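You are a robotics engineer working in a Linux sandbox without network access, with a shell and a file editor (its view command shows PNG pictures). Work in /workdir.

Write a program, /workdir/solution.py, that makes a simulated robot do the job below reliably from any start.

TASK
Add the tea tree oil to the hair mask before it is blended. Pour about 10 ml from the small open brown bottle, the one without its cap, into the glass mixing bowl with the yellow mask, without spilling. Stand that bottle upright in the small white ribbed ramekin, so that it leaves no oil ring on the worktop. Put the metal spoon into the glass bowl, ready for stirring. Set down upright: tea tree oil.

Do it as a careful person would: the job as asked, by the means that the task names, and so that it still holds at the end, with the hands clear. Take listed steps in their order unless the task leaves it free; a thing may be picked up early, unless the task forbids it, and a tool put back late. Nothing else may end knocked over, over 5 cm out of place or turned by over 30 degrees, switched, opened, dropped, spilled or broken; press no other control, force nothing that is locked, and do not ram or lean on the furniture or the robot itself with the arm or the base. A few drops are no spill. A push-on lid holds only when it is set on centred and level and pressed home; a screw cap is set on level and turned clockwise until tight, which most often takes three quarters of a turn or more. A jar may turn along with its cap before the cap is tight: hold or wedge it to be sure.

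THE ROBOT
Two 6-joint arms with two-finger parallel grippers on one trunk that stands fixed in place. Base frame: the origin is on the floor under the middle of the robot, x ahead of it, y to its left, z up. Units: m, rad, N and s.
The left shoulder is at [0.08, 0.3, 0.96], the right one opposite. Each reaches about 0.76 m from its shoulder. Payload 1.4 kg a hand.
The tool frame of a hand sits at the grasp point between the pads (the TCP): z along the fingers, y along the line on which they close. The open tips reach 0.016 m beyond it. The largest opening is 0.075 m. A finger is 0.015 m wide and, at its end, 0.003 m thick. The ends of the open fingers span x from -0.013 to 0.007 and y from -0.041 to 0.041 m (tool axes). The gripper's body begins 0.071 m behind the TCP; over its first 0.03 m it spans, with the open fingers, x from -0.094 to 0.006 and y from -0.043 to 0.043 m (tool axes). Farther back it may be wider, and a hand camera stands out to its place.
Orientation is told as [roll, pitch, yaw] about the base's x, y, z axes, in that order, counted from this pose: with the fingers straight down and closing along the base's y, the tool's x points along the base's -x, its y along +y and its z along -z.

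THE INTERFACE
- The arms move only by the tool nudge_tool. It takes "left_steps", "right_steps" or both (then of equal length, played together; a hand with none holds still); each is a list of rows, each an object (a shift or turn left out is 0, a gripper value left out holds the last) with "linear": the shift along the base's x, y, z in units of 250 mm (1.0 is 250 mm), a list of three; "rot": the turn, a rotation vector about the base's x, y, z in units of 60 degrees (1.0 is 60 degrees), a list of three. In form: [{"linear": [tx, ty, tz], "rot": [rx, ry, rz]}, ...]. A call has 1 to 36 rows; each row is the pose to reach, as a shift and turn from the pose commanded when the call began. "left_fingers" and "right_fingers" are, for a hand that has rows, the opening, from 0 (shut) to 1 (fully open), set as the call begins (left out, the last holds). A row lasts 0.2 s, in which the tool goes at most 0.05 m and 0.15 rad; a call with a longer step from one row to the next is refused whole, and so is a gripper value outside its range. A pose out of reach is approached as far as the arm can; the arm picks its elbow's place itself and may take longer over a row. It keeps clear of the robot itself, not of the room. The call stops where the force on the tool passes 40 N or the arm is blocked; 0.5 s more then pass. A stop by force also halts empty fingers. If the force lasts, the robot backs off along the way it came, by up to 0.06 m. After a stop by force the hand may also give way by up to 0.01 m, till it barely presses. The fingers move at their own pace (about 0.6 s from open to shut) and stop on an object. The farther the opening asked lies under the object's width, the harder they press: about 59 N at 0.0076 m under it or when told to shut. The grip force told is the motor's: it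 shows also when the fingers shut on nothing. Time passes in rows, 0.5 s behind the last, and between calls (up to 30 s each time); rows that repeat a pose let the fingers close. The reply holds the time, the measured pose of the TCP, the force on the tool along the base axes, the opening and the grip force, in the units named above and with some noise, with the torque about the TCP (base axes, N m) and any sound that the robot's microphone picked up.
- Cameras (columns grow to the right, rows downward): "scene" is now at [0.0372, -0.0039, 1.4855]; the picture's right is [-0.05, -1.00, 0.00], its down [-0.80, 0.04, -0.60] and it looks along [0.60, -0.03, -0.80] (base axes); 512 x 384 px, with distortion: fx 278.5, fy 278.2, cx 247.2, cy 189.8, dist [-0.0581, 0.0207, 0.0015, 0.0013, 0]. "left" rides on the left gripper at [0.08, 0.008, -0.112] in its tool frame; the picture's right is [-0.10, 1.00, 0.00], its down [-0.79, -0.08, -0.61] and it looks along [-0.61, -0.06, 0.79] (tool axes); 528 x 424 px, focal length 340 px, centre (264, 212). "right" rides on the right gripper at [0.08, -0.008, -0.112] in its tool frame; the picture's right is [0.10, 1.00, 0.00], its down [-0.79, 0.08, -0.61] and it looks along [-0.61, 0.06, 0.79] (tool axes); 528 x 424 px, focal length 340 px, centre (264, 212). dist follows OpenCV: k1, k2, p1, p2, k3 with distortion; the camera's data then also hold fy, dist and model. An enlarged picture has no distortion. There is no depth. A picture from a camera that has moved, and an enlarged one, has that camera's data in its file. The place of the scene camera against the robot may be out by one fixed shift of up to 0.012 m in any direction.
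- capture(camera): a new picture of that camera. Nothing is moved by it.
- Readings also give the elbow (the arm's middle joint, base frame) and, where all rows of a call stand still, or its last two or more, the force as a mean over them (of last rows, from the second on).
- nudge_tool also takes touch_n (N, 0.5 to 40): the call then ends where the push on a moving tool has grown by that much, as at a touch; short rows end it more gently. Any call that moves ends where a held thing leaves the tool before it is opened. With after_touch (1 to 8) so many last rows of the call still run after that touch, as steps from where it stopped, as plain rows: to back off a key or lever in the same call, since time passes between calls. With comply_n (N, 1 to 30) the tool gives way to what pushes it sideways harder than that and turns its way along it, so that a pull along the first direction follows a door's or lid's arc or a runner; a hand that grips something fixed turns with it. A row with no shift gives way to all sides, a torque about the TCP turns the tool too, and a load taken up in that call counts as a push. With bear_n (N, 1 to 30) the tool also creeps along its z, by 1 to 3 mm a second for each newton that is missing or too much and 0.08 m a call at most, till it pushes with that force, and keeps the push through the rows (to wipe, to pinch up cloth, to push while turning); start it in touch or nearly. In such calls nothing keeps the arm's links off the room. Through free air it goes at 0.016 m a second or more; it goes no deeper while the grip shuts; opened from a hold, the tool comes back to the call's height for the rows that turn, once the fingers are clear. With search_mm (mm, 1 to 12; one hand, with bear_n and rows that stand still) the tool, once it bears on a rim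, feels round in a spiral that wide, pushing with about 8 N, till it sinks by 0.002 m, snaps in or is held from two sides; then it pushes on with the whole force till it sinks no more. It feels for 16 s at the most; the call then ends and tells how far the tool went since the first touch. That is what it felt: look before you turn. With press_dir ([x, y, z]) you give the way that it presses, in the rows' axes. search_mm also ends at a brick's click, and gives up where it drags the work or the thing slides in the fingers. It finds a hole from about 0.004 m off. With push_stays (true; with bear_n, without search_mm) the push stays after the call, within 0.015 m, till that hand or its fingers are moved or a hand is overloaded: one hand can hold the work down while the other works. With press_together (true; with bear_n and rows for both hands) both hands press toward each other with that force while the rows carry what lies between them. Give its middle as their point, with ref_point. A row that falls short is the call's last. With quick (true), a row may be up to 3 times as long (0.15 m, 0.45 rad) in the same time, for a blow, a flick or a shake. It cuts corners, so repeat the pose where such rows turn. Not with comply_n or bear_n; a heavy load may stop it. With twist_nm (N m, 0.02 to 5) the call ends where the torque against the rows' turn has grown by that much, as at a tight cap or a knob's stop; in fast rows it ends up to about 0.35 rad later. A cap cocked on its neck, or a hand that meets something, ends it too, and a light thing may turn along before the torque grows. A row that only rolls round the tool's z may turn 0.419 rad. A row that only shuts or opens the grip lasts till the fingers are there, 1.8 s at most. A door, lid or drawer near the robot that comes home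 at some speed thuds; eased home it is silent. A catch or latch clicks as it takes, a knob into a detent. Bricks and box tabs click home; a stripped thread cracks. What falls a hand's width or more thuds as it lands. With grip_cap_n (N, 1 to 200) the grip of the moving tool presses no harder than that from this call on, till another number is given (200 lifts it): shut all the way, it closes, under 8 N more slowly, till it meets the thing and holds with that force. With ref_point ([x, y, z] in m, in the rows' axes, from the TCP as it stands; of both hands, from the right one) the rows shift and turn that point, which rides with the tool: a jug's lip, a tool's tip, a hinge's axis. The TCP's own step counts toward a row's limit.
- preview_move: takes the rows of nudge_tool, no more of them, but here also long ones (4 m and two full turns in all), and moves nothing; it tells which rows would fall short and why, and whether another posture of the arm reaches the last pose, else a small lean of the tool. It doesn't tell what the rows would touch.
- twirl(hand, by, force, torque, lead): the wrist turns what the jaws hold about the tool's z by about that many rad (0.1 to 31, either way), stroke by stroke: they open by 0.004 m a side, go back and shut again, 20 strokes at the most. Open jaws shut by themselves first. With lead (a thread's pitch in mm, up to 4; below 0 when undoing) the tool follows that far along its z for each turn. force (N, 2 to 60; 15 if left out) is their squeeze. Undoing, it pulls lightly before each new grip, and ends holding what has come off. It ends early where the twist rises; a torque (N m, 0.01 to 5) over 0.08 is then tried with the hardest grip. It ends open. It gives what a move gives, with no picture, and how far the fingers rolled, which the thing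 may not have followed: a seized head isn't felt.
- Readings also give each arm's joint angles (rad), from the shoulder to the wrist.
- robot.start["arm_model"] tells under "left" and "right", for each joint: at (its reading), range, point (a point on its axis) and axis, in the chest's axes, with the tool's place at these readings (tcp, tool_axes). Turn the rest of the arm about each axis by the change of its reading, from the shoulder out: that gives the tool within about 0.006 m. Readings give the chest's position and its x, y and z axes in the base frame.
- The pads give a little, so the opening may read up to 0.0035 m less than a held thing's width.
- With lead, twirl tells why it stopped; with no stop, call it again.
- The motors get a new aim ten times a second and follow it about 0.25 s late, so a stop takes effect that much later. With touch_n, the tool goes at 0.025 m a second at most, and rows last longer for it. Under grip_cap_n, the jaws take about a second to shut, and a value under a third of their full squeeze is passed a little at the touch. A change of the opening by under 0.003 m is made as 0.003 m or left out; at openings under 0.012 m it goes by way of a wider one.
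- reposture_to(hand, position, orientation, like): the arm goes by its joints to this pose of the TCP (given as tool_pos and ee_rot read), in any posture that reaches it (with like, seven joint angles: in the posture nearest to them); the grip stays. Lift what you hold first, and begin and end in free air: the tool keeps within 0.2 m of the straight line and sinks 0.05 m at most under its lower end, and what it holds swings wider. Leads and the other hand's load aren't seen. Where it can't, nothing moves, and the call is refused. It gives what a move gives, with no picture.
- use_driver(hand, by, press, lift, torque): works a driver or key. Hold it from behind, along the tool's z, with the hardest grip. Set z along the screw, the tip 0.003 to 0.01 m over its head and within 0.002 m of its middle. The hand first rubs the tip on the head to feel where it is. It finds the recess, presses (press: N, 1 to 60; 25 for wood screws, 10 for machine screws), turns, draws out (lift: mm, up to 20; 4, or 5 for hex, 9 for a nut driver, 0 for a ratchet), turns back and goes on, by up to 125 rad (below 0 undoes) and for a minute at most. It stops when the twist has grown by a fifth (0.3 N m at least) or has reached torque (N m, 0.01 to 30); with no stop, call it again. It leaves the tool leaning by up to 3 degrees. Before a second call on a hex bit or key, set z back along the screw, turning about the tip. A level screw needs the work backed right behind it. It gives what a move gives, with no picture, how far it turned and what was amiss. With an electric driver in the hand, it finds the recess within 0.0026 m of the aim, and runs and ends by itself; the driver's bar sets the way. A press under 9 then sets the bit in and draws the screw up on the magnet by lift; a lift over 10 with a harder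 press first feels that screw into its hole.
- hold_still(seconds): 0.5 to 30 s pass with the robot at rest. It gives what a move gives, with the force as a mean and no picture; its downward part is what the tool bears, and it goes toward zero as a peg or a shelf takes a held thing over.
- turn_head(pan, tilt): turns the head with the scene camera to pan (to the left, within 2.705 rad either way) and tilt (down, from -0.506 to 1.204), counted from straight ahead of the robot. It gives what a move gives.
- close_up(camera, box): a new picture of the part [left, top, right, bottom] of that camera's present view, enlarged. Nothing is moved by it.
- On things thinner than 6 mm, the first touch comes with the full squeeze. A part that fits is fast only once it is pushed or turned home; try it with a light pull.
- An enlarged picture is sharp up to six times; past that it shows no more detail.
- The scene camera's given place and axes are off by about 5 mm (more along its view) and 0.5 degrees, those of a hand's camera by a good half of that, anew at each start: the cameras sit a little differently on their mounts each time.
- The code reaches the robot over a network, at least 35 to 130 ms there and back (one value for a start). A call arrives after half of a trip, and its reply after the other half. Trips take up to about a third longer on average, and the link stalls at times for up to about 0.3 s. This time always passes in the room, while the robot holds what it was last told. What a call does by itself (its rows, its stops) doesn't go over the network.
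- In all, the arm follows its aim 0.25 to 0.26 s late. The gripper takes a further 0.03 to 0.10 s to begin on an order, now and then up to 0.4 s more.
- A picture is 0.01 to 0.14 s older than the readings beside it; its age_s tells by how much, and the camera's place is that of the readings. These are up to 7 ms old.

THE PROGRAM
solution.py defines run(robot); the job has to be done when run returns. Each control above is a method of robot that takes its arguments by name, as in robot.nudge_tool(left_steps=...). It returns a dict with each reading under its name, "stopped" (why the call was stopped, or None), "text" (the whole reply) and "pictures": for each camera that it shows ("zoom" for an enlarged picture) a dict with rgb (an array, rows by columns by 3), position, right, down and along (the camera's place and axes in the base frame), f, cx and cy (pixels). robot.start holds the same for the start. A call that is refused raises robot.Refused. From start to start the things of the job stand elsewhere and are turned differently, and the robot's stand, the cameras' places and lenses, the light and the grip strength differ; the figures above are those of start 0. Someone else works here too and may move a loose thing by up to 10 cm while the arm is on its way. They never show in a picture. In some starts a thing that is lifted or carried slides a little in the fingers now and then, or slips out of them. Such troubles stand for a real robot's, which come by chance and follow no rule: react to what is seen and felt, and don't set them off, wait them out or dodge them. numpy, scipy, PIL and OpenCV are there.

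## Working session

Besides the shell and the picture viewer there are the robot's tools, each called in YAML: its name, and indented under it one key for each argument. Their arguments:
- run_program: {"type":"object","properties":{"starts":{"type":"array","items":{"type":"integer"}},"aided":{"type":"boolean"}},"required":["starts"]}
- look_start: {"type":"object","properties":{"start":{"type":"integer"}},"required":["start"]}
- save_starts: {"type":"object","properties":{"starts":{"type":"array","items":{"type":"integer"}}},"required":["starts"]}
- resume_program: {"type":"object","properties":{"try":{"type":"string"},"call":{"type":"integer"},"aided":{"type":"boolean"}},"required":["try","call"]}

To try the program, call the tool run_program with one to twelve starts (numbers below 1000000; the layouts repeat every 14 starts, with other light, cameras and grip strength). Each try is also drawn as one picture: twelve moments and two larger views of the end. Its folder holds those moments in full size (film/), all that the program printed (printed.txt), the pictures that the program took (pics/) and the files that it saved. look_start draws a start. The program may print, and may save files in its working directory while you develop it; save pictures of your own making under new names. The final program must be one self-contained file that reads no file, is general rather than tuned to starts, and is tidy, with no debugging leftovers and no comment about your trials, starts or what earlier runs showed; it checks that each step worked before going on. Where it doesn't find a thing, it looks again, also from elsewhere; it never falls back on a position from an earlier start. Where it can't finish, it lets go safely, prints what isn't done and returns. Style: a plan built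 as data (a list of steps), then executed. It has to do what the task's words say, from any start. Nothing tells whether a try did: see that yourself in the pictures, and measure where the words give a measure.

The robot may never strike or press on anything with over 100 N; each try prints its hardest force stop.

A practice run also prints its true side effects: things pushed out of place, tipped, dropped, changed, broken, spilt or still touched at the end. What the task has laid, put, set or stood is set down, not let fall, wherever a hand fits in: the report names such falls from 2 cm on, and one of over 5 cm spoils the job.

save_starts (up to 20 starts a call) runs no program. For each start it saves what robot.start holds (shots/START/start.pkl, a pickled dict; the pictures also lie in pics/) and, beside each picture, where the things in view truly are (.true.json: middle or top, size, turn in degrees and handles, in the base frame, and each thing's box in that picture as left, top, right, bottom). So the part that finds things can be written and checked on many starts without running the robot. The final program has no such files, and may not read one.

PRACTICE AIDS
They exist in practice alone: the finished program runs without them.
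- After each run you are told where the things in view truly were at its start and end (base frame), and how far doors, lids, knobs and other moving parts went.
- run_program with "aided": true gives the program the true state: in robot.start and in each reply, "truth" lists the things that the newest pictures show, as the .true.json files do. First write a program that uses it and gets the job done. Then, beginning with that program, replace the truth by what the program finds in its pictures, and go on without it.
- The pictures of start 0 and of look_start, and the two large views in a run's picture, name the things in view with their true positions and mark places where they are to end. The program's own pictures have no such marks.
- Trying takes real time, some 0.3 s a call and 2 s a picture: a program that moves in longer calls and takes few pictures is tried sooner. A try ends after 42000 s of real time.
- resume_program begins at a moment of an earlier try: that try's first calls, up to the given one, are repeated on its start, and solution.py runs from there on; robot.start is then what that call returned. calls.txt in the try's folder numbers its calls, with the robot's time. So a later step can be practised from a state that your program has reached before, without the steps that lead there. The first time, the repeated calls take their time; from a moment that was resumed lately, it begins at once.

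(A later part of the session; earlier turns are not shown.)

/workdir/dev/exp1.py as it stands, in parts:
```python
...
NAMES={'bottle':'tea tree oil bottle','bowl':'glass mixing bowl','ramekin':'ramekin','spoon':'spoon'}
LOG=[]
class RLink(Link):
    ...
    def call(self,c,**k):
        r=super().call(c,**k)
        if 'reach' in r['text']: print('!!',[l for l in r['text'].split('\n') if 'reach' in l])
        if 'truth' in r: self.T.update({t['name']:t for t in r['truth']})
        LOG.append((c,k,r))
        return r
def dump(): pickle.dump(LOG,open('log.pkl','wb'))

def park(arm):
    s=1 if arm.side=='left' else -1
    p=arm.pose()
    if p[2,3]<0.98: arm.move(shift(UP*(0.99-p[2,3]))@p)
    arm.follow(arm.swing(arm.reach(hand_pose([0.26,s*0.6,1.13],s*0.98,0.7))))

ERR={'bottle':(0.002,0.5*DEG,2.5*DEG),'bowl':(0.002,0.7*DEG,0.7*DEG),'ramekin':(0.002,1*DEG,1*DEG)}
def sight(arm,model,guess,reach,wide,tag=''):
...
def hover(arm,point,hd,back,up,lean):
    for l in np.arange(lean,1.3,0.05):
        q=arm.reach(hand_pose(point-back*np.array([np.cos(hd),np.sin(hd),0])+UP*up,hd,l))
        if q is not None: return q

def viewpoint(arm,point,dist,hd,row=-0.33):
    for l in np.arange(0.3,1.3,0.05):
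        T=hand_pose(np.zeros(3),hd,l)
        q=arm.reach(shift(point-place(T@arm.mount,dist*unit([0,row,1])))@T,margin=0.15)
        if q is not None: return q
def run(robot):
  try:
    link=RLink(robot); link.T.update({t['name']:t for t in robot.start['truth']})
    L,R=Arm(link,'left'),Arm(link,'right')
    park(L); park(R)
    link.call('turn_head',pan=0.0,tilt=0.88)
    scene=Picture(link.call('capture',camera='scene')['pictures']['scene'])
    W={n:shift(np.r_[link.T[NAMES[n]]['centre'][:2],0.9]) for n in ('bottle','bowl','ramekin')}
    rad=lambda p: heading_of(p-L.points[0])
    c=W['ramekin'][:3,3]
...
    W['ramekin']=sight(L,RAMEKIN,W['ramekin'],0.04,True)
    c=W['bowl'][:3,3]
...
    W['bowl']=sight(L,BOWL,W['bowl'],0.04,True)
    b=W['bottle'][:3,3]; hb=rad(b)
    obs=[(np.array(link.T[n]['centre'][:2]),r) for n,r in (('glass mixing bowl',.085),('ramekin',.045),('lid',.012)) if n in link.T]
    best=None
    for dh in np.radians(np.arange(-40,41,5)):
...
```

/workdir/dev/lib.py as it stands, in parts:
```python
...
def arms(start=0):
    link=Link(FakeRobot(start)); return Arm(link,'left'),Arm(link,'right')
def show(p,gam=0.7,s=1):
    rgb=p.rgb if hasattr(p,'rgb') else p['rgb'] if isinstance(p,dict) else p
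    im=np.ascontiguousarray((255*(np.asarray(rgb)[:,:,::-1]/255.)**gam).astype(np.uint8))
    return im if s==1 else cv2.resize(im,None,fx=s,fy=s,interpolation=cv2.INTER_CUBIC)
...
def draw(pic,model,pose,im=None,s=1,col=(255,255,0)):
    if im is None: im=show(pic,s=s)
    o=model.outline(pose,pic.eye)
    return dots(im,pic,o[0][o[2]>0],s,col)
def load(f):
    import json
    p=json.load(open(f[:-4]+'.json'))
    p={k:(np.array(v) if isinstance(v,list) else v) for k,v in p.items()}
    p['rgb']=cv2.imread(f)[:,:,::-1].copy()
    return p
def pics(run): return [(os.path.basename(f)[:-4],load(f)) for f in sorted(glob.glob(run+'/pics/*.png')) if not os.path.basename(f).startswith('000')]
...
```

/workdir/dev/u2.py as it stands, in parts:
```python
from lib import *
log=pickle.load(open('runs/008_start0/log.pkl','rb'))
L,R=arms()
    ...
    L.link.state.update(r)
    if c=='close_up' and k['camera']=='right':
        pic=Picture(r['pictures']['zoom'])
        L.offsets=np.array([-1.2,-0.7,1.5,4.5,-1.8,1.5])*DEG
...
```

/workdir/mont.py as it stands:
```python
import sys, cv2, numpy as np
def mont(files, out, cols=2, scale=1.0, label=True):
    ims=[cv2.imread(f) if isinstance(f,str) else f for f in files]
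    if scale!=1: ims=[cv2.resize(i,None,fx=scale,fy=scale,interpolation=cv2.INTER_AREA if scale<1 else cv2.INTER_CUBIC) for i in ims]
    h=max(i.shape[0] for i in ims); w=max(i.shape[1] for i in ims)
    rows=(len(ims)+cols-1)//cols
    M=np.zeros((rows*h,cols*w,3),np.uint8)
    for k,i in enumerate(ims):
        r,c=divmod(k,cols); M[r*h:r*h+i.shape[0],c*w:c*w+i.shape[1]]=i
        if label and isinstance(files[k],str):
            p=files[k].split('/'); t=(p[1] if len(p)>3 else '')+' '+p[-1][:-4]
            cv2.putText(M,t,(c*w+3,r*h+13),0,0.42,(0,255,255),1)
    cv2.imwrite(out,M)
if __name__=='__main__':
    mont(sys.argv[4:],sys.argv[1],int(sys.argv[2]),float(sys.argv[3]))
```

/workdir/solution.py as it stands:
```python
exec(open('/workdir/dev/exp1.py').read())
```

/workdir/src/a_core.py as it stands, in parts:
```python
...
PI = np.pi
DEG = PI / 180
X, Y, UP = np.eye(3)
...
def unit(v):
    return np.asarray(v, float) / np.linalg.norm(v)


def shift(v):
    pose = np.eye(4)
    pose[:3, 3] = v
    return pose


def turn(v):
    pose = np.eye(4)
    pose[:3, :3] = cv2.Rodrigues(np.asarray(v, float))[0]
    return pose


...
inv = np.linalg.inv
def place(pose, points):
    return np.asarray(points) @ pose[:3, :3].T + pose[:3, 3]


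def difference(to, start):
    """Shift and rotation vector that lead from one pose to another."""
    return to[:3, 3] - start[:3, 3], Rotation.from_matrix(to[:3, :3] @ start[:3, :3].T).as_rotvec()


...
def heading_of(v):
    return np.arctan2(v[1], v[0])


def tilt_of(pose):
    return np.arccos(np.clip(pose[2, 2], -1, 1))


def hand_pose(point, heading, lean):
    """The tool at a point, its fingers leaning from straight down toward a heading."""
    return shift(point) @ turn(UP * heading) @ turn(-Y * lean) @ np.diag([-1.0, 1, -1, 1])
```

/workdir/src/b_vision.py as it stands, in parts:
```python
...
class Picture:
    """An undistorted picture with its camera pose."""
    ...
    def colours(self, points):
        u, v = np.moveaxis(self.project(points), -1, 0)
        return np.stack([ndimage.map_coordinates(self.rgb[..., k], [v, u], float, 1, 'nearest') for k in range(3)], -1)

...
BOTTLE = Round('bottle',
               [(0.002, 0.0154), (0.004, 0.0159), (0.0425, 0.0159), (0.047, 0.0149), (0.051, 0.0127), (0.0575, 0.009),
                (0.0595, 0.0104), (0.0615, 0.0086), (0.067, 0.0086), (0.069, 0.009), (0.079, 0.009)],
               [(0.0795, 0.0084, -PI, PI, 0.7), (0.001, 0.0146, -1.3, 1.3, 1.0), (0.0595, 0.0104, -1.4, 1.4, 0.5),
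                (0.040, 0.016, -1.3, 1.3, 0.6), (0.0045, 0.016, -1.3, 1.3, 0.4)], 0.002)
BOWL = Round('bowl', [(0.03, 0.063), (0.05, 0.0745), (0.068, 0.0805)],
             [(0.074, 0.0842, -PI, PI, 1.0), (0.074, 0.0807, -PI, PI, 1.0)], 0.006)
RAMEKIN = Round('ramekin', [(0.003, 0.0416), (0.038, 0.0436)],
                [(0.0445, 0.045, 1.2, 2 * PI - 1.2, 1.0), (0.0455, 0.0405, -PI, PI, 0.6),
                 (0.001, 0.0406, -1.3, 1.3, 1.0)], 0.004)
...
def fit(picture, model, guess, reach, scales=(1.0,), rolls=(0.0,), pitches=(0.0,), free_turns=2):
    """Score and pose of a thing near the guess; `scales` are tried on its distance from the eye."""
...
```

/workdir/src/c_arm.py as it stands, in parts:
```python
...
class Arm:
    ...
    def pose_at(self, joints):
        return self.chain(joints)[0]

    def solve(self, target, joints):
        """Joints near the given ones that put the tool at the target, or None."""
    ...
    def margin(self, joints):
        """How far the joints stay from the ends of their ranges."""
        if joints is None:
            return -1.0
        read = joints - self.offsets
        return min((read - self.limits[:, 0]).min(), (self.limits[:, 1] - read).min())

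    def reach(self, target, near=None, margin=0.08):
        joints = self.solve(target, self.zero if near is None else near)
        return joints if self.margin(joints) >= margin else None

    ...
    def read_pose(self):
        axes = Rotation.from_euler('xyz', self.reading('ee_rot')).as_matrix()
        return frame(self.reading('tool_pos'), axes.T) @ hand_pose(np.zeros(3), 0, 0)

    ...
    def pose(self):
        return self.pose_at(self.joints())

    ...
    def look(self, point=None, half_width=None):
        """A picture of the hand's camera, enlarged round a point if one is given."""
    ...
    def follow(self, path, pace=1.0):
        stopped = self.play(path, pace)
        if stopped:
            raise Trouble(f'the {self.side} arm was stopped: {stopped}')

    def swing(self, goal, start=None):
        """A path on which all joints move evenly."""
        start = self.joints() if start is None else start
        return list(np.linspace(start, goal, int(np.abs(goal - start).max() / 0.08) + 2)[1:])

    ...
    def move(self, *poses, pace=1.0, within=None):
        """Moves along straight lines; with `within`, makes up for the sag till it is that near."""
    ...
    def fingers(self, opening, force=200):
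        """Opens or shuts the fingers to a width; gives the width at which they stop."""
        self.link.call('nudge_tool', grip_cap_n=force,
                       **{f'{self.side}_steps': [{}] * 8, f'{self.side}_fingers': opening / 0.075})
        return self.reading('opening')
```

View /workdir/tmp/a.png

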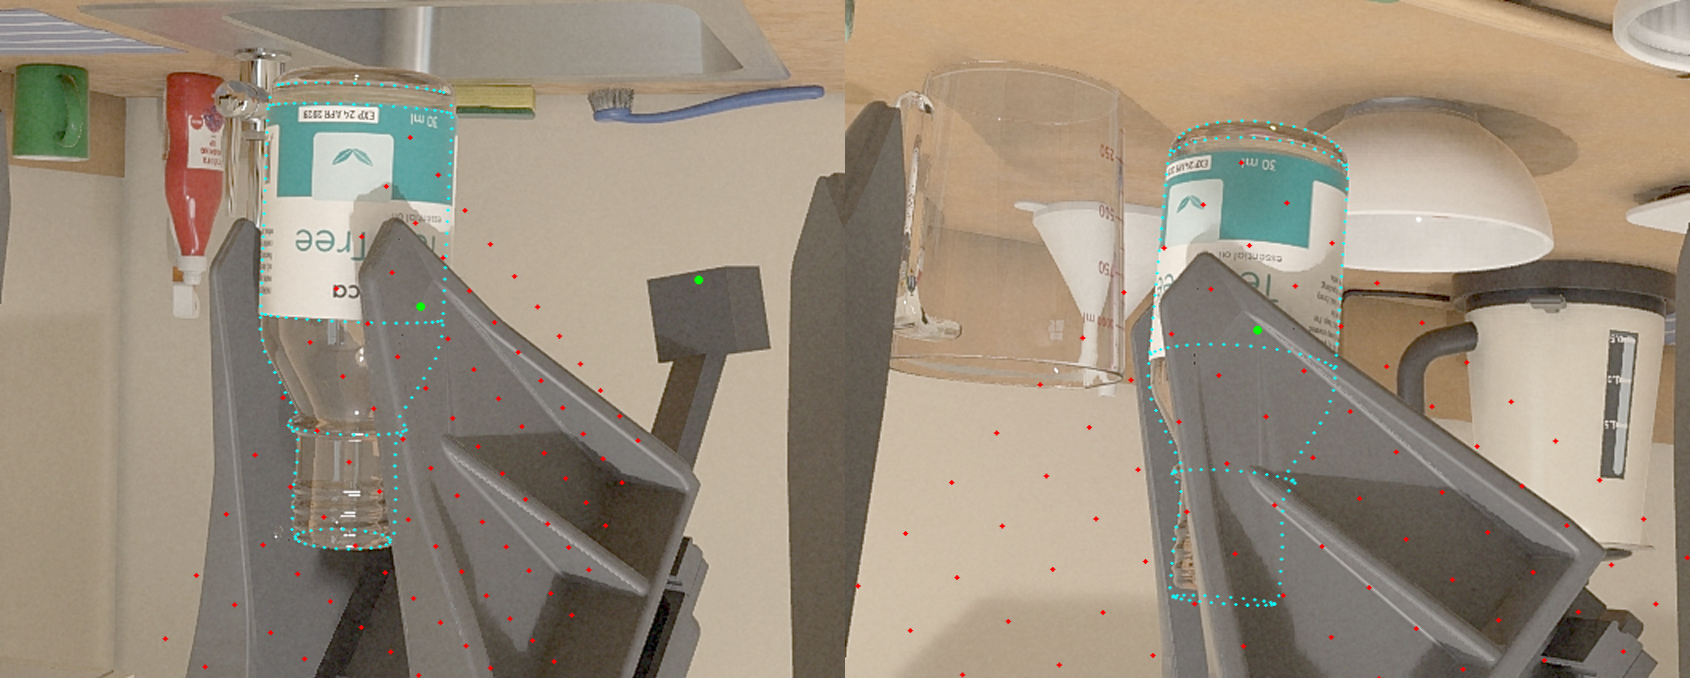

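```bash
cd /workdir; cat > dev/u3.py <<'E'
from lib import *
log=pickle.load(open('runs/008_start0/log.pkl','rb'))
L,R=arms()
ims=[]
held=shift([-0.0012,0,-0.0026])@inv(hand_pose(np.zeros(3),0,55*DEG))@shift(-BOTTLE.middle)
Z=[]
for c,k,r in log:
    L.link.state.update(r)
    if c=='close_up' and k['camera']=='left': Z.append((Picture(r['pictures']['zoom']),L.pose()))
for pic,T in (Z[1],Z[2],Z[-1]):
    s,p=fit(pic,BOTTLE,T@held,0.01,(0.97,1,1.03),(-3*DEG,0,3*DEG))
    e=place(inv(p),pic.eye); f=unit([e[0],e[1],0]); a=np.cross(UP,f)
    zz,xx=np.mgrid[0.085:-0.005:-0.000125,-0.022:0.022:0.000125]
    P=xx[...,None]*a+zz[...,None]*UP
    im=show(pic.colours(place(p,P)),0.6)
    for z in range(0,81,10): cv2.putText(im,'-%d'%z,(0,int((85-z)*8)+4),0,0.45,(0,255,255),1)
    print(s,e)
    ims.append(im)
mont(ims,'tmp/a.png',3)
E
python3 dev/u3.py
```

```text
0.5787762943844479 [-0.144  0.006  0.039]
0.618094214042132 [-0.136  0.007  0.028]
0.6237952105373374 [-0.136  0.007  0.03 ]
```

View /workdir/tmp/a.png

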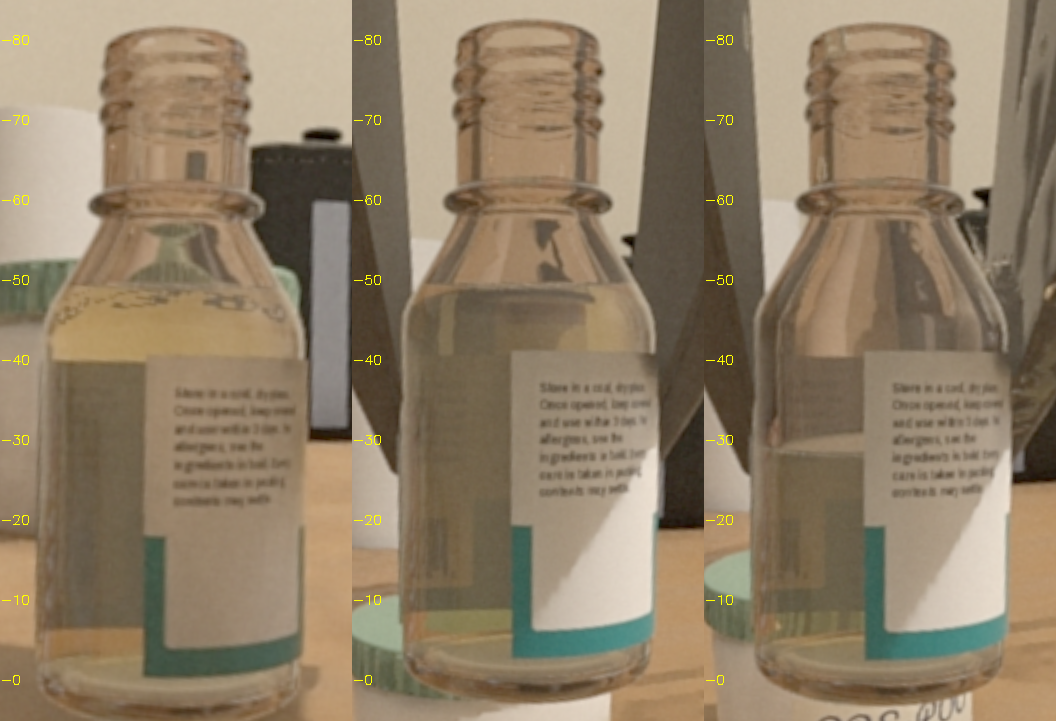

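```bash
cd /workdir; cat > dev/u4.py <<'E'
from lib import *
log=pickle.load(open('runs/008_start0/log.pkl','rb'))
L,R=arms()
ims=[]
L.offsets=np.array([-1.2,-0.7,1.5,4.5,-1.8,1.5])*DEG
Z=[]
for c,k,r in log:
    L.link.state.update(r)
    if c=='capture' and k['camera']=='left': Z.append(Picture(r['pictures']['left'],L.pose()@inv(L.read_pose())))
for pic in (Z[1],Z[3]):
    g=shift([0.515,-0.127,0.9])
    s,p=fit(pic,BOWL,g,0.02,(0.94,0.97,1,1.03,1.06),(-3*DEG,0,3*DEG),(-3*DEG,0,3*DEG))
    print(s,difference(p,g))
    ims.append(draw(pic,BOWL,p,s=3)[:1000,:1200] if len(ims) else draw(pic,BOWL,p,s=3)[:520,300:1200])
mont(ims[::-1],'tmp/a.png',1)
E
python3 dev/u4.py
```

```text
0.6750804172863454 (array([-0.003, -0.003,  0.009]), array([-0.038, -0.007,  0.   ]))
0.4091670790965012 (array([-0.006, -0.006, -0.012]), array([ 0.039,  0.106, -0.   ]))
```

View /workdir/tmp/a.png

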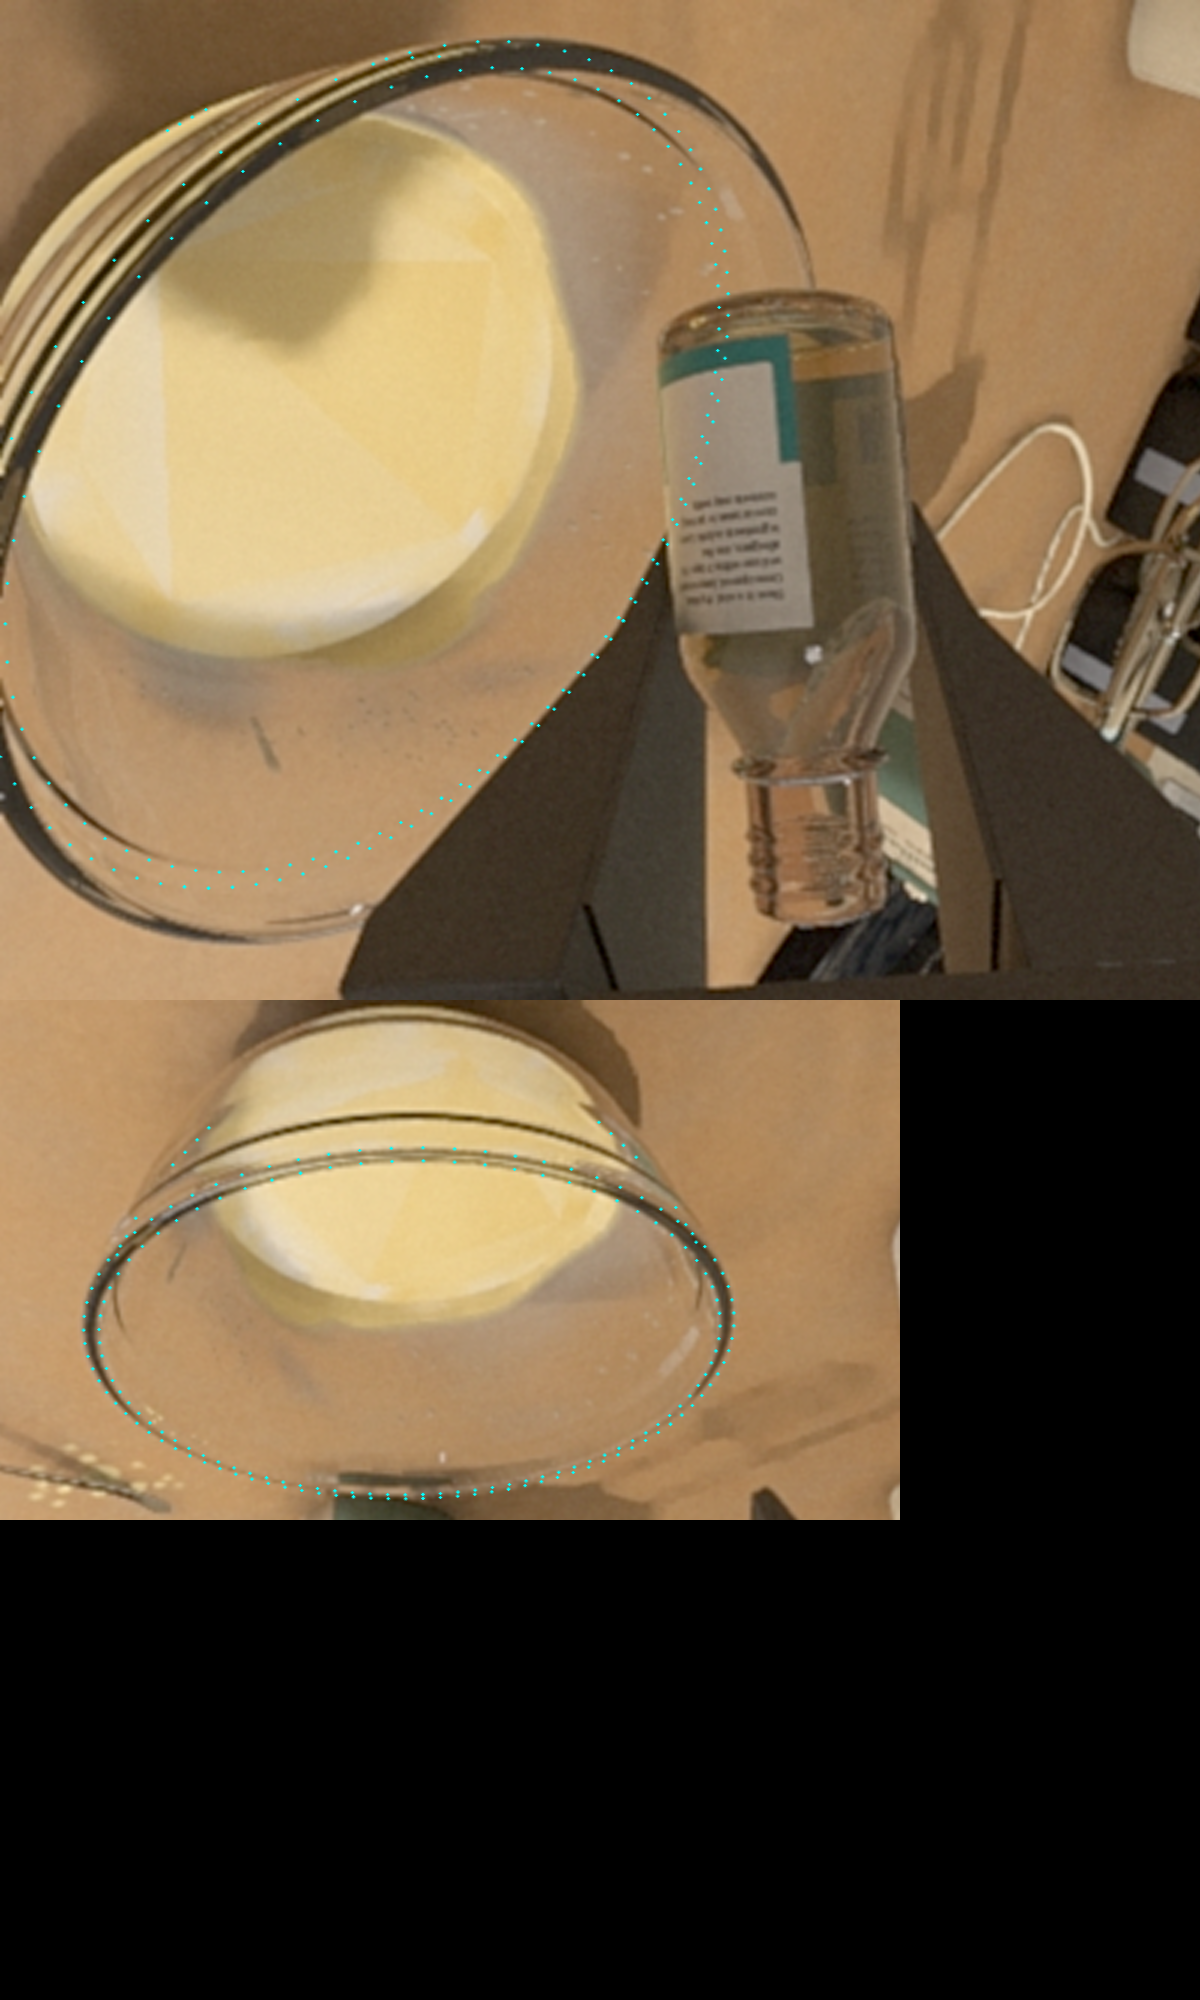

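```bash
cd /workdir; cat > dev/u5.py <<'E'
from lib import *
L,R=arms()
held=shift([0,0,0])@inv(hand_pose(np.zeros(3),0,55*DEG))@shift([0.011,0,-0.034])
for P in ([0.36,0,1.03],[0.40,0,1.03],[0.44,0,1.03],[0.40,0.05,1.03],[0.40,-0.05,1.03],[0.40,0,1.06],[0.36,0.0,1.08]):
    P=np.array(P)
    print(P,'L',[ '%.2f'%L.margin(L.solve(shift(P)@turn(UP*h*DEG)@inv(held),L.zero+[0.7,0,-0.3,-0.5,0,0])) for h in (-70,-80,-90,-100,-110,-120)])
    for d in (0.22,0.26):
      for ln in (52,62):
        o=[]
        for h in (60,70,80,90,100,110):
            T=hand_pose(np.zeros(3),h*DEG,ln*DEG)
            T=shift(P+UP*0.035-d*np.array([np.cos(h*DEG),np.sin(h*DEG),0])-place(T,R.mount[:3,3]))@T
            o.append('%.2f'%R.margin(R.solve(T,R.zero+[-0.3,0,-0.3,-0.5,0,0])))
        print('     R',d,ln,o)
E
python3 dev/u5.py
```

```text
[0.36 0.   1.03] L ['1.00', '0.88', '0.70', '0.46', '0.14', '-0.25']
     R 0.22 52 ['0.93', '0.84', '0.69', '0.47', '0.20', '-0.12']
     R 0.22 62 ['0.97', '0.87', '0.67', '0.53', '0.15', '-0.29']
     R 0.26 52 ['0.85', '0.75', '0.57', '0.33', '0.04', '-0.29']
     R 0.26 62 ['0.91', '0.77', '0.58', '0.32', '-0.09', '-0.53']
[0.4  0.   1.03] L ['0.96', '0.82', '0.62', '0.33', '-0.06', '-1.00']
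     R 0.22 52 ['0.94', '0.83', '0.65', '0.41', '0.09', '-0.32']
     R 0.22 62 ['1.05', '0.82', '0.64', '0.47', '0.03', '-1.00']
     R 0.26 52 ['0.88', '0.75', '0.55', '0.27', '-0.06', '-0.58']
     R 0.26 62 ['0.97', '0.73', '0.56', '0.26', '-0.20', '-1.00']
[0.44 0.   1.03] L ['0.91', '0.75', '0.50', '0.15', '-1.00', '-1.00']
     R 0.22 52 ['0.93', '0.80', '0.60', '0.31', '-0.08', '-1.00']
     R 0.22 62 ['1.00', '0.78', '0.62', '0.38', '-0.15', '-1.00']
     R 0.26 52 ['0.88', '0.73', '0.50', '0.19', '-0.24', '-1.00']
     R 0.26 62 ['0.92', '0.70', '0.55', '0.18', '-0.44', '-1.00']
[0.4  0.05 1.03] L ['0.90', '0.73', '0.49', '0.19', '-0.18', '-1.00']
     R 0.22 52 ['0.99', '0.90', '0.76', '0.54', '0.23', '-0.24']
     R 0.22 62 ['1.13', '0.94', '0.74', '0.58', '0.27', '-1.00']
     R 0.26 52 ['0.96', '0.86', '0.69', '0.44', '0.10', '-1.00']
     R 0.26 62 ['1.03', '0.87', '0.66', '0.52', '0.06', '-1.00']
[ 0.4  -0.05  1.03] L ['0.99', '0.87', '0.69', '0.42', '0.00', '-1.00']
     R 0.22 52 ['0.85', '0.71', '0.50', '0.24', '-0.08', '-0.45']
     R 0.22 62 ['0.90', '0.69', '0.54', '0.21', '-0.23', '-1.00']
     R 0.26 52 ['0.76', '0.59', '0.36', '0.08', '-0.24', '-1.00']
     R 0.26 62 ['0.79', '0.60', '0.36', '-0.04', '-0.46', '-1.00']
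[0.4  0.   1.06] L ['0.84', '0.70', '0.48', '0.18', '-1.00', '-1.00']
     R 0.22 52 ['0.82', '0.71', '0.53', '0.28', '-0.06', '-1.00']
     R 0.22 62 ['0.99', '0.82', '0.64', '0.34', '-0.13', '-1.00']
     R 0.26 52 ['0.76', '0.63', '0.42', '0.14', '-0.22', '-1.00']
     R 0.26 62 ['0.92', '0.73', '0.52', '0.13', '-0.38', '-1.00']
[0.36 0.   1.08] L ['0.79', '0.67', '0.49', '0.23', '-0.14', '-1.00']
     R 0.22 52 ['0.74', '0.65', '0.49', '0.26', '-0.03', '-0.44']
     R 0.22 62 ['0.90', '0.80', '0.63', '0.33', '-0.08', '-1.00']
     R 0.26 52 ['0.67', '0.56', '0.37', '0.12', '-0.20', '-1.00']
     R 0.26 62 ['0.81', '0.69', '0.46', '0.11', '-0.34', '-1.00']
```

```bash
cd /workdir; cat > dev/u6.py <<'E'
from lib import *
ims=[]
for s in (0,1,5,6,7,9):
    run='runs/006_start%d'%s
    P=pics(run); T=pickle.load(open(run+'/truth.pkl','rb'))
    t=T['spoon']
    pic=Picture(P[12][1])
    ims.append(show(pic,0.8))
mont(ims,'tmp/a.png',3)
E
python3 dev/u6.py
```

```text
(no output)
```

View /workdir/tmp/a.png

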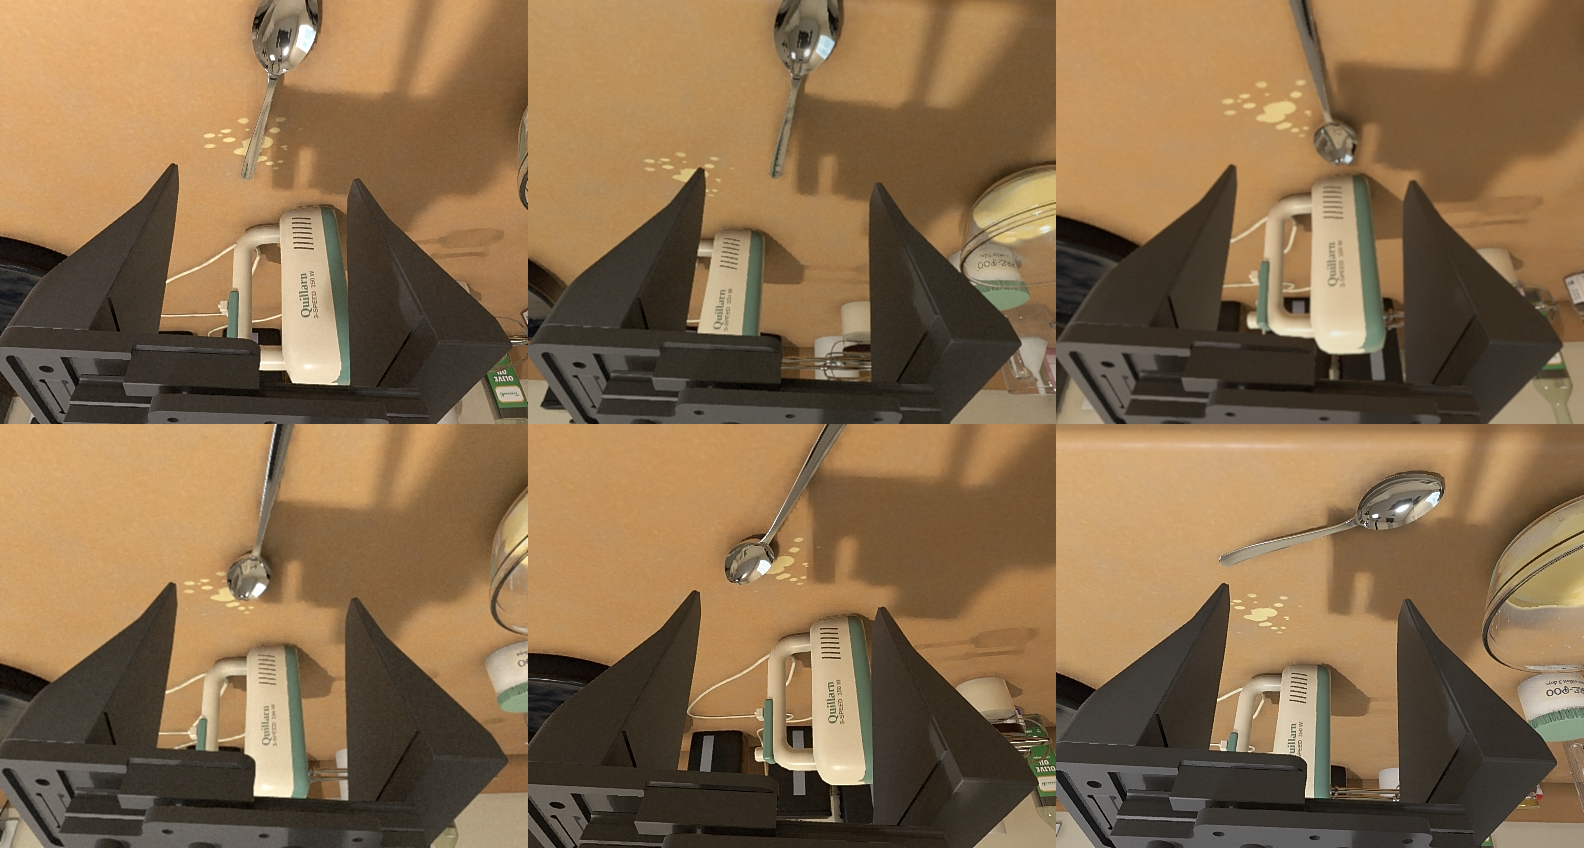

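```bash
cd /workdir; python3 - <<'E'
s=open('dev/exp1.py').read()
s=s.replace("LOG=[]","LOG=[]\nimport builtins\nDBG=open('dbg.txt','w')\ndef print(*a): builtins.print(*a,file=DBG,flush=True)")
a=s.index("    c=W['ramekin'][:3,3]\n")
s=s[:a]+'''    t=link.T['spoon']; c=np.array(t['centre']); hr=heading_of(c-R.points[0])
    for dh,dist in ((0,0.27),(-0.6,0.25),(0.5,0.25)):
        q=viewpoint(R,c,dist,hr+dh)
        if q is None: continue
        R.follow(R.swing(q)); R.look(); R.look(c,0.12)
    if abs(np.sin(t['yaw']*DEG-hr))>0.6:
        hd=t['yaw']*DEG-PI/2*np.sign(np.sin(t['yaw']*DEG-hr)); d=np.array([np.cos(hd),np.sin(hd),0])
        R.move(hand_pose(c-0.08*d+UP*0.12,hd,0.9),hand_pose(c-0.08*d+UP*0.06,hd,0.9)); R.look(c,0.11)
        R.move(hand_pose(c-0.08*d+UP*0.12,hd,0.9))
    park(R)
    c=W['ramekin'][:3,3]
    L.follow(L.swing(viewpoint(L,c+UP*0.03,0.24,rad(c))))
    W['ramekin']=sight(L,RAMEKIN,W['ramekin'],0.04,True)
    c=W['bowl'][:3,3]
    L.follow(L.swing(viewpoint(L,c+UP*0.06,0.29,rad(c))))
    W['bowl']=sight(L,BOWL,W['bowl'],0.04,True)
    b=W['bottle'][:3,3]; hb=rad(b)
    obs=[(np.array(link.T[n]['centre'][:2]),r) for n,r in (('glass mixing bowl',.085),('ramekin',.045),('lid',.012)) if n in link.T]
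    best=None
    for dh in np.radians(np.arange(-40,41,5)):
        d=np.array([np.cos(hb+dh),np.sin(hb+dh)]); n=np.array([-d[1],d[0]])
        pts=[b[:2]-d*s for s in (0.15,0.17,0.2)]+[b[:2]-d*0.08+n*s for s in (-.04,.04)]
        sc=min(min(np.linalg.norm(x-o)-r for x in pts for o,r in obs),0.04)-0.01*abs(dh)
        if best is None or sc>best[0]: best=(sc,hb+dh)
    hd=best[1]; d=np.array([np.cos(hd),np.sin(hd),0]); TH=55*DEG
    L.follow(L.swing(hover(L,b,hd,0.08,0.15,0.7)))
    L.fingers(0.064)
    W['bottle']=sight(L,BOTTLE,W['bottle'],0.04,True)
    grasp=lambda: hand_pose(W['bottle'][:3,3]-0.011*d+UP*0.034,hd,TH)
    L.move(shift(-0.04*d+UP*0.035)@grasp(),pace=0.7)
    W['bottle']=sight(L,BOTTLE,W['bottle'],0.015,False)
    L.move(grasp(),pace=0.4,within=0.002)
    W['bottle']=sight(L,BOTTLE,W['bottle'],0.01,False)
    L.move(grasp(),pace=0.4,within=0.002)
    print('at grasp',(place(inv(grasp()),L.pose()[:3,3]))*1000, difference(L.pose(),grasp())[1]/DEG)
    held0=inv(L.pose())@W['bottle']
    print('opening',L.fingers(0,40))
    L.move(shift(UP*0.02)@L.pose(),pace=0.3)
    L.move(shift(UP*0.11-0.03*d)@L.pose(),pace=0.7)
    def inhand(held,tag):
        g=L.pose()@held
        pic=L.look(place(g,BOTTLE.middle),0.065)
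        s,p=fit(pic,BOTTLE,g,0.006,(1,),(-3*DEG,0,3*DEG))
        h=inv(L.pose())@p
        t=link.T[NAMES['bottle']]
        print(tag,'%.2f'%s,'mid',place(h,BOTTLE.middle)*1000,'lean %.1f roll %.1f'%(np.arctan2(-h[0,2],-h[2,2])/DEG,np.arcsin(h[1,2])/DEG),'tilt %.1f/%.1f true %d'%(tilt_of(p)/DEG,tilt_of(g)/DEG,t['tilt']),'err',(place(p,BOTTLE.middle)-t['centre'])*1000)
        LOG.append(('mark',tag,dict(held=held,off=L.offsets.copy())))
        return h
    print('lean0 %.1f roll0 %.1f'%(np.arctan2(-held0[0,2],-held0[2,2])/DEG,np.arcsin(held0[1,2])/DEG))
    held=inhand(held0,'held')
    lean=np.arctan2(-held0[0,2],-held0[2,2])
    held=shift(place(held,BOTTLE.middle))@inv(hand_pose(np.zeros(3),0,lean))@shift(-BOTTLE.middle)
    w=W['bowl'][:3,3]; hw=rad(w)
    def pp(az,psi,tilt,mouth): return shift(mouth)@turn(UP*az)@turn(Y*tilt)@turn(UP*psi)@shift(-UP*0.08)@inv(held)
    mouth=w+UP*0.125-0.012*np.array([np.cos(hw),np.sin(hw),0])
    cands=[]
    for ps in (50,56,62,70):
        for a in range(70,131,10):
            az=hw-SIDE*a*DEG; psi=SIDE*ps*DEG
            m=min(L.margin(L.reach(pp(az,psi,t*DEG,mouth+UP*0.01*(t<60)))) for t in (58,75,88))
            cands.append((min(m,0.3)-ps/300,a,ps))
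    _,a,ps=max(cands); az=hw-SIDE*a*DEG; psi=SIDE*ps*DEG
    print('pour',a,ps)
    P=np.array([0.38,0,1.03])
    def gauge(tag):
        L.follow(L.swing(L.reach(shift(P)@turn(UP*-100*DEG)@inv(held))),0.7)
        link.call('hold_still',seconds=1)
        inhand(held,tag)
        for hr in (57,80,103):
            T=hand_pose(np.zeros(3),hr*DEG,55*DEG)
            T=shift(P+UP*0.035-0.23*np.array([np.cos(hr*DEG),np.sin(hr*DEG),0])-place(T,R.mount[:3,3]))@T
            R.follow(R.swing(R.reach(T,margin=0.02)))
            R.look(P+UP*0.04,0.08)
        park(R)
    gauge('g0')
    for t in (78,82):
        path=L.swing(L.reach(pp(az,psi,58*DEG,mouth+UP*0.01),margin=0.02))
        print('path tilt max %.0f minz %.3f'%(max(tilt_of(L.pose_at(q)@held) for q in path)/DEG,min(L.pose_at(q)[2,3] for q in path)))
        L.follow(path,0.7)
        L.look()
        L.move(*[pp(az,psi,x*DEG,mouth) for x in np.linspace(58,t,5)[1:]],pace=0.5)
        L.look(place(L.pose()@held,UP*0.075),0.045)
        link.call('hold_still',seconds=3)
        inhand(held,'t%d'%t)
        L.move(*[pp(az,psi,x*DEG,mouth+UP*0.01*(x<60)) for x in np.linspace(t,58,4)[1:]],pace=0.7)
        link.call('hold_still',seconds=1.5)
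        gauge('g%d'%t)
  finally: dump()
SIDE=1
'''
s=s.replace("'bowl':(0.002,0.7*DEG,0.7*DEG)","'bowl':(0.004,1.5*DEG,3*DEG)")
open('dev/exp2.py','w').write(s)
E
echo "exec(open('/workdir/dev/exp2.py').read())" > solution.py
```

```text
(no output)
```

run_program:
  starts: [9,4,5,8]
  aided: true

```text
start 9: the program crashed; ended at 91 s after 44 calls; force stops 0; side effects: tea tree oil is still touched; picture: runs/009_start9/film.png
truly, at the start (base frame, m): tea tree oil bottle middle [0.562, 0.014, 0.94], turned 97.0 degrees; glass mixing bowl middle [0.562, -0.128, 0.937], turned 173.0 degrees; ramekin middle [0.584, 0.239, 0.923], turned 77.0 degrees; spoon middle [0.545, -0.337, 0.909], turned 116.0 degrees; lid middle [0.55, 0.1, 0.909], turned -90.0 degrees; silicone spatula middle [0.768, 0.26, 0.906], turned -87.0 degrees; top left kitchen unit drawer middle [0.728, 0.478, 0.77], slid to 0.0 (shut 0.0, open 0.475); middle kitchen unit cupboard door middle [0.529, -0.371, 0.505], turned to 0.0 degrees (shut 0.0, open 94.0); hand mixer middle [0.804, -0.383, 0.988], turned -88.0 degrees; left beater middle [0.774, -0.258, 1.051], turned 90.0 degrees
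truly, at the end (base frame, m): tea tree oil bottle middle [0.366, -0.004, 1.075], turned 17.0 degrees; glass mixing bowl middle [0.562, -0.128, 0.937], turned 173.0 degrees; ramekin middle [0.584, 0.239, 0.923], turned 77.0 degrees; spoon middle [0.592, -0.365, 0.909], turned 119.0 degrees; lid middle [0.55, 0.1, 0.909], turned -90.0 degrees; left beater middle [0.774, -0.258, 1.051], turned 90.0 degrees
truly, parts that move: top left kitchen unit drawer slides from 0 (shut) to 475 (open) mm: 0 at the start, 0 to 0 on the way, 0 at the end; middle kitchen unit cupboard door turns from 0 (shut) to 94 (open) degrees: 0 at the start, 0 to 0 on the way, 0 at the end; mixer speed slider slides from 0 (shut) to 24 (open) mm: -0 at the start, -0 to -0 on the way, -0 at the end; mixer eject button slides from 0 (shut) to 7 (open) mm: -0 at the start, -0 to -0 on the way, -0 at the end; left kitchen unit cupboard door turns from 0 (shut) to 94 (open) degrees: 0 at the start, 0 to 0 on the way, 0 at the end; left mixer spindle turns from 0 (shut) to 360 (open) degrees: -0 at the start, -0 to -0 on the way, -0 at the end
Traceback (most recent call last):
  File "<string>", line 132, in run
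  File "<string>", line 129, in gauge
  File "src", line 396, in swing
TypeError: unsupported operand type(s) for -: 'NoneType' and 'float'

start 4: the program crashed; ended at 81 s after 40 calls; force stops 0; side effects: tea tree oil is still touched; picture: runs/009_start4/film.png
truly, at the start (base frame, m): tea tree oil bottle middle [0.619, 0.017, 0.94], turned -102.0 degrees; glass mixing bowl middle [0.517, -0.169, 0.937], turned 9.0 degrees; ramekin middle [0.549, 0.301, 0.923], turned -11.0 degrees; lid middle [0.45, 0.1, 0.909], turned -90.0 degrees; silicone spatula middle [0.668, 0.26, 0.906], turned -87.0 degrees; top left kitchen unit drawer middle [0.628, 0.478, 0.77], slid to 0.0 (shut 0.0, open 0.475); middle kitchen unit cupboard door middle [0.429, -0.371, 0.505], turned to 0.0 degrees (shut 0.0, open 94.0); hand mixer middle [0.704, -0.383, 0.988], turned -88.0 degrees; left beater middle [0.674, -0.258, 1.051], turned 90.0 degrees; right beater middle [0.717, -0.258, 1.051], turned 90.0 degrees; second left kitchen unit drawer middle [0.628, 0.478, 0.628], slid to 0.0 (shut 0.0, open 0.475)
truly, at the end (base frame, m): tea tree oil bottle middle [0.39, 0.011, 1.08], turned -160.0 degrees; glass mixing bowl middle [0.517, -0.169, 0.937], turned 9.0 degrees; ramekin middle [0.549, 0.301, 0.923], turned -11.0 degrees; spoon middle [0.501, -0.388, 0.909], turned -19.0 degrees; lid middle [0.45, 0.1, 0.909], turned -90.0 degrees; green lid of the storage pot middle [0.705, -0.015, 0.962], turned -84.0 degrees; white storage pot middle [0.705, -0.015, 0.933], turned -84.0 degrees; left beater middle [0.674, -0.258, 1.051], turned 90.0 degrees; silicone spatula middle [0.668, 0.26, 0.906], turned -87.0 degrees; right beater middle [0.717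, -0.258, 1.051], turned 90.0 degrees
truly, parts that move: top left kitchen unit drawer slides from 0 (shut) to 475 (open) mm: 0 at the start, 0 to 0 on the way, 0 at the end; middle kitchen unit cupboard door turns from 0 (shut) to 94 (open) degrees: 0 at the start, 0 to 0 on the way, 0 at the end; second left kitchen unit drawer slides from 0 (shut) to 475 (open) mm: 0 at the start, 0 to 0 on the way, 0 at the end; mixer eject button slides from 0 (shut) to 7 (open) mm: -0 at the start, -0 to -0 on the way, -0 at the end; mixer speed slider slides from 0 (shut) to 24 (open) mm: -0 at the start, -0 to -0 on the way, -0 at the end; left mixer spindle turns from 0 (shut) to 360 (open) degrees: -0 at the start, -0 to -0 on the way, -0 at the end; right mixer spindle turns from 0 (shut) to 360 (open) degrees: 0 at the start, 0 to 0 on the way, 0 at the end
Traceback (most recent call last):
  File "<string>", line 132, in run
  File "<string>", line 129, in gauge
  File "src", line 396, in swing
TypeError: unsupported operand type(s) for -: 'NoneType' and 'float'

start 5: the program crashed; ended at 79 s after 38 calls; force stops 0; side effects: tea tree oil is still touched; picture: runs/009_start5/film.png
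truly, at the start (base frame, m): tea tree oil bottle middle [0.449, 0.103, 0.94], turned 64.0 degrees; glass mixing bowl middle [0.441, -0.11, 0.937], turned -79.0 degrees; ramekin middle [0.499, 0.343, 0.923], turned 5.0 degrees; spoon middle [0.481, -0.355, 0.909], turned 5.0 degrees; lid middle [0.4, 0.1, 0.909], turned -90.0 degrees; silicone spatula middle [0.618, 0.26, 0.906], turned -87.0 degrees; mixer eject button middle [0.645, -0.447, 1.044], slid to -0.0 (shut 0.0, open 0.007); top left kitchen unit drawer middle [0.578, 0.478, 0.77], slid to 0.0 (shut 0.0, open 0.475); hand mixer middle [0.654, -0.383, 0.988], turned -88.0 degrees; kitchen scale tare button middle [0.623, 0.569, 0.919], slid to -0.0 (shut 0.0, open 0.002)
truly, at the end (base frame, m): tea tree oil bottle middle [0.371, -0.006, 1.08], turned 15.0 degrees; glass mixing bowl middle [0.441, -0.11, 0.937], turned -79.0 degrees; ramekin middle [0.499, 0.343, 0.923], turned 5.0 degrees; spoon middle [0.481, -0.355, 0.909], turned 5.0 degrees; lid middle [0.4, 0.1, 0.909], turned -90.0 degrees; green lid of the storage pot middle [0.655, -0.015, 0.962], turned -84.0 degrees; white storage pot middle [0.655, -0.015, 0.933], turned -84.0 degrees; left beater middle [0.624, -0.258, 1.051], turned 90.0 degrees; right beater middle [0.667, -0.258, 1.051], turned 90.0 degrees; silicone spatula middle [0.618, 0.26, 0.906], turned -87.0 degrees; hand mixer middle [0.654, -0.383, 0.988], turned -88.0 degrees
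truly, parts that move: mixer eject button slides from 0 (shut) to 7 (open) mm: -0 at the start, -0 to -0 on the way, -0 at the end; top left kitchen unit drawer slides from 0 (shut) to 475 (open) mm: 0 at the start, 0 to 0 on the way, 0 at the end; kitchen scale tare button slides from 0 (shut) to 2 (open) mm: -0 at the start, -0 to -0 on the way, -0 at the end; mixer speed slider slides from 0 (shut) to 24 (open) mm: -0 at the start, -0 to -0 on the way, -0 at the end; left mixer spindle turns from 0 (shut) to 360 (open) degrees: -0 at the start, -0 to -0 on the way, -0 at the end; left kitchen unit cupboard door turns from 0 (shut) to 94 (open) degrees: 0 at the start, 0 to 0 on the way, 0 at the end
Traceback (most recent call last):
  File "<string>", line 132, in run
  File "<string>", line 129, in gauge
  File "src", line 396, in swing
TypeError: unsupported operand type(s) for -: 'NoneType' and 'float'

start 8: the program crashed; ended at 82 s after 39 calls; force stops 0; side effects: tea tree oil is still touched; picture: runs/009_start8/film.png
truly, at the start (base frame, m): tea tree oil bottle middle [0.503, 0.095, 0.94], turned -153.0 degrees; glass mixing bowl middle [0.468, -0.088, 0.937], turned 41.0 degrees; ramekin middle [0.413, 0.219, 0.923], turned 51.0 degrees; spoon middle [0.487, -0.314, 0.909], turned -30.0 degrees; lid middle [0.4, 0.1, 0.909], turned -90.0 degrees; silicone spatula middle [0.618, 0.26, 0.906], turned -87.0 degrees; top left kitchen unit drawer middle [0.578, 0.478, 0.77], slid to 0.0 (shut 0.0, open 0.475); hand mixer middle [0.654, -0.383, 0.988], turned -88.0 degrees; left beater middle [0.624, -0.258, 1.051], turned 90.0 degrees
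truly, at the end (base frame, m): tea tree oil bottle middle [0.373, -0.007, 1.085], turned 114.0 degrees; glass mixing bowl middle [0.468, -0.088, 0.937], turned 41.0 degrees; ramekin middle [0.413, 0.219, 0.923], turned 51.0 degrees; spoon middle [0.487, -0.314, 0.909], turned -30.0 degrees; lid middle [0.4, 0.1, 0.909], turned -90.0 degrees; green lid of the storage pot middle [0.655, -0.015, 0.962], turned -84.0 degrees; left beater middle [0.624, -0.258, 1.051], turned 90.0 degrees; white storage pot middle [0.655, -0.015, 0.933], turned -84.0 degrees; right beater middle [0.667, -0.258, 1.051], turned 90.0 degrees; silicone spatula middle [0.618, 0.26, 0.906], turned -87.0 degrees; hand mixer middle [0.654, -0.383, 0.988], turned -88.0 degrees
truly, parts that move: top left kitchen unit drawer slides from 0 (shut) to 475 (open) mm: 0 at the start, 0 to 0 on the way, 0 at the end; left mixer spindle turns from 0 (shut) to 360 (open) degrees: -0 at the start, -0 to -0 on the way, -0 at the end; mixer speed slider slides from 0 (shut) to 24 (open) mm: -0 at the start, -0 to -0 on the way, -0 at the end
Traceback (most recent call last):
  File "<string>", line 132, in run
  File "<string>", line 129, in gauge
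  File "src", line 396, in swing
TypeError: unsupported operand type(s) for -: 'NoneType' and 'float'
```

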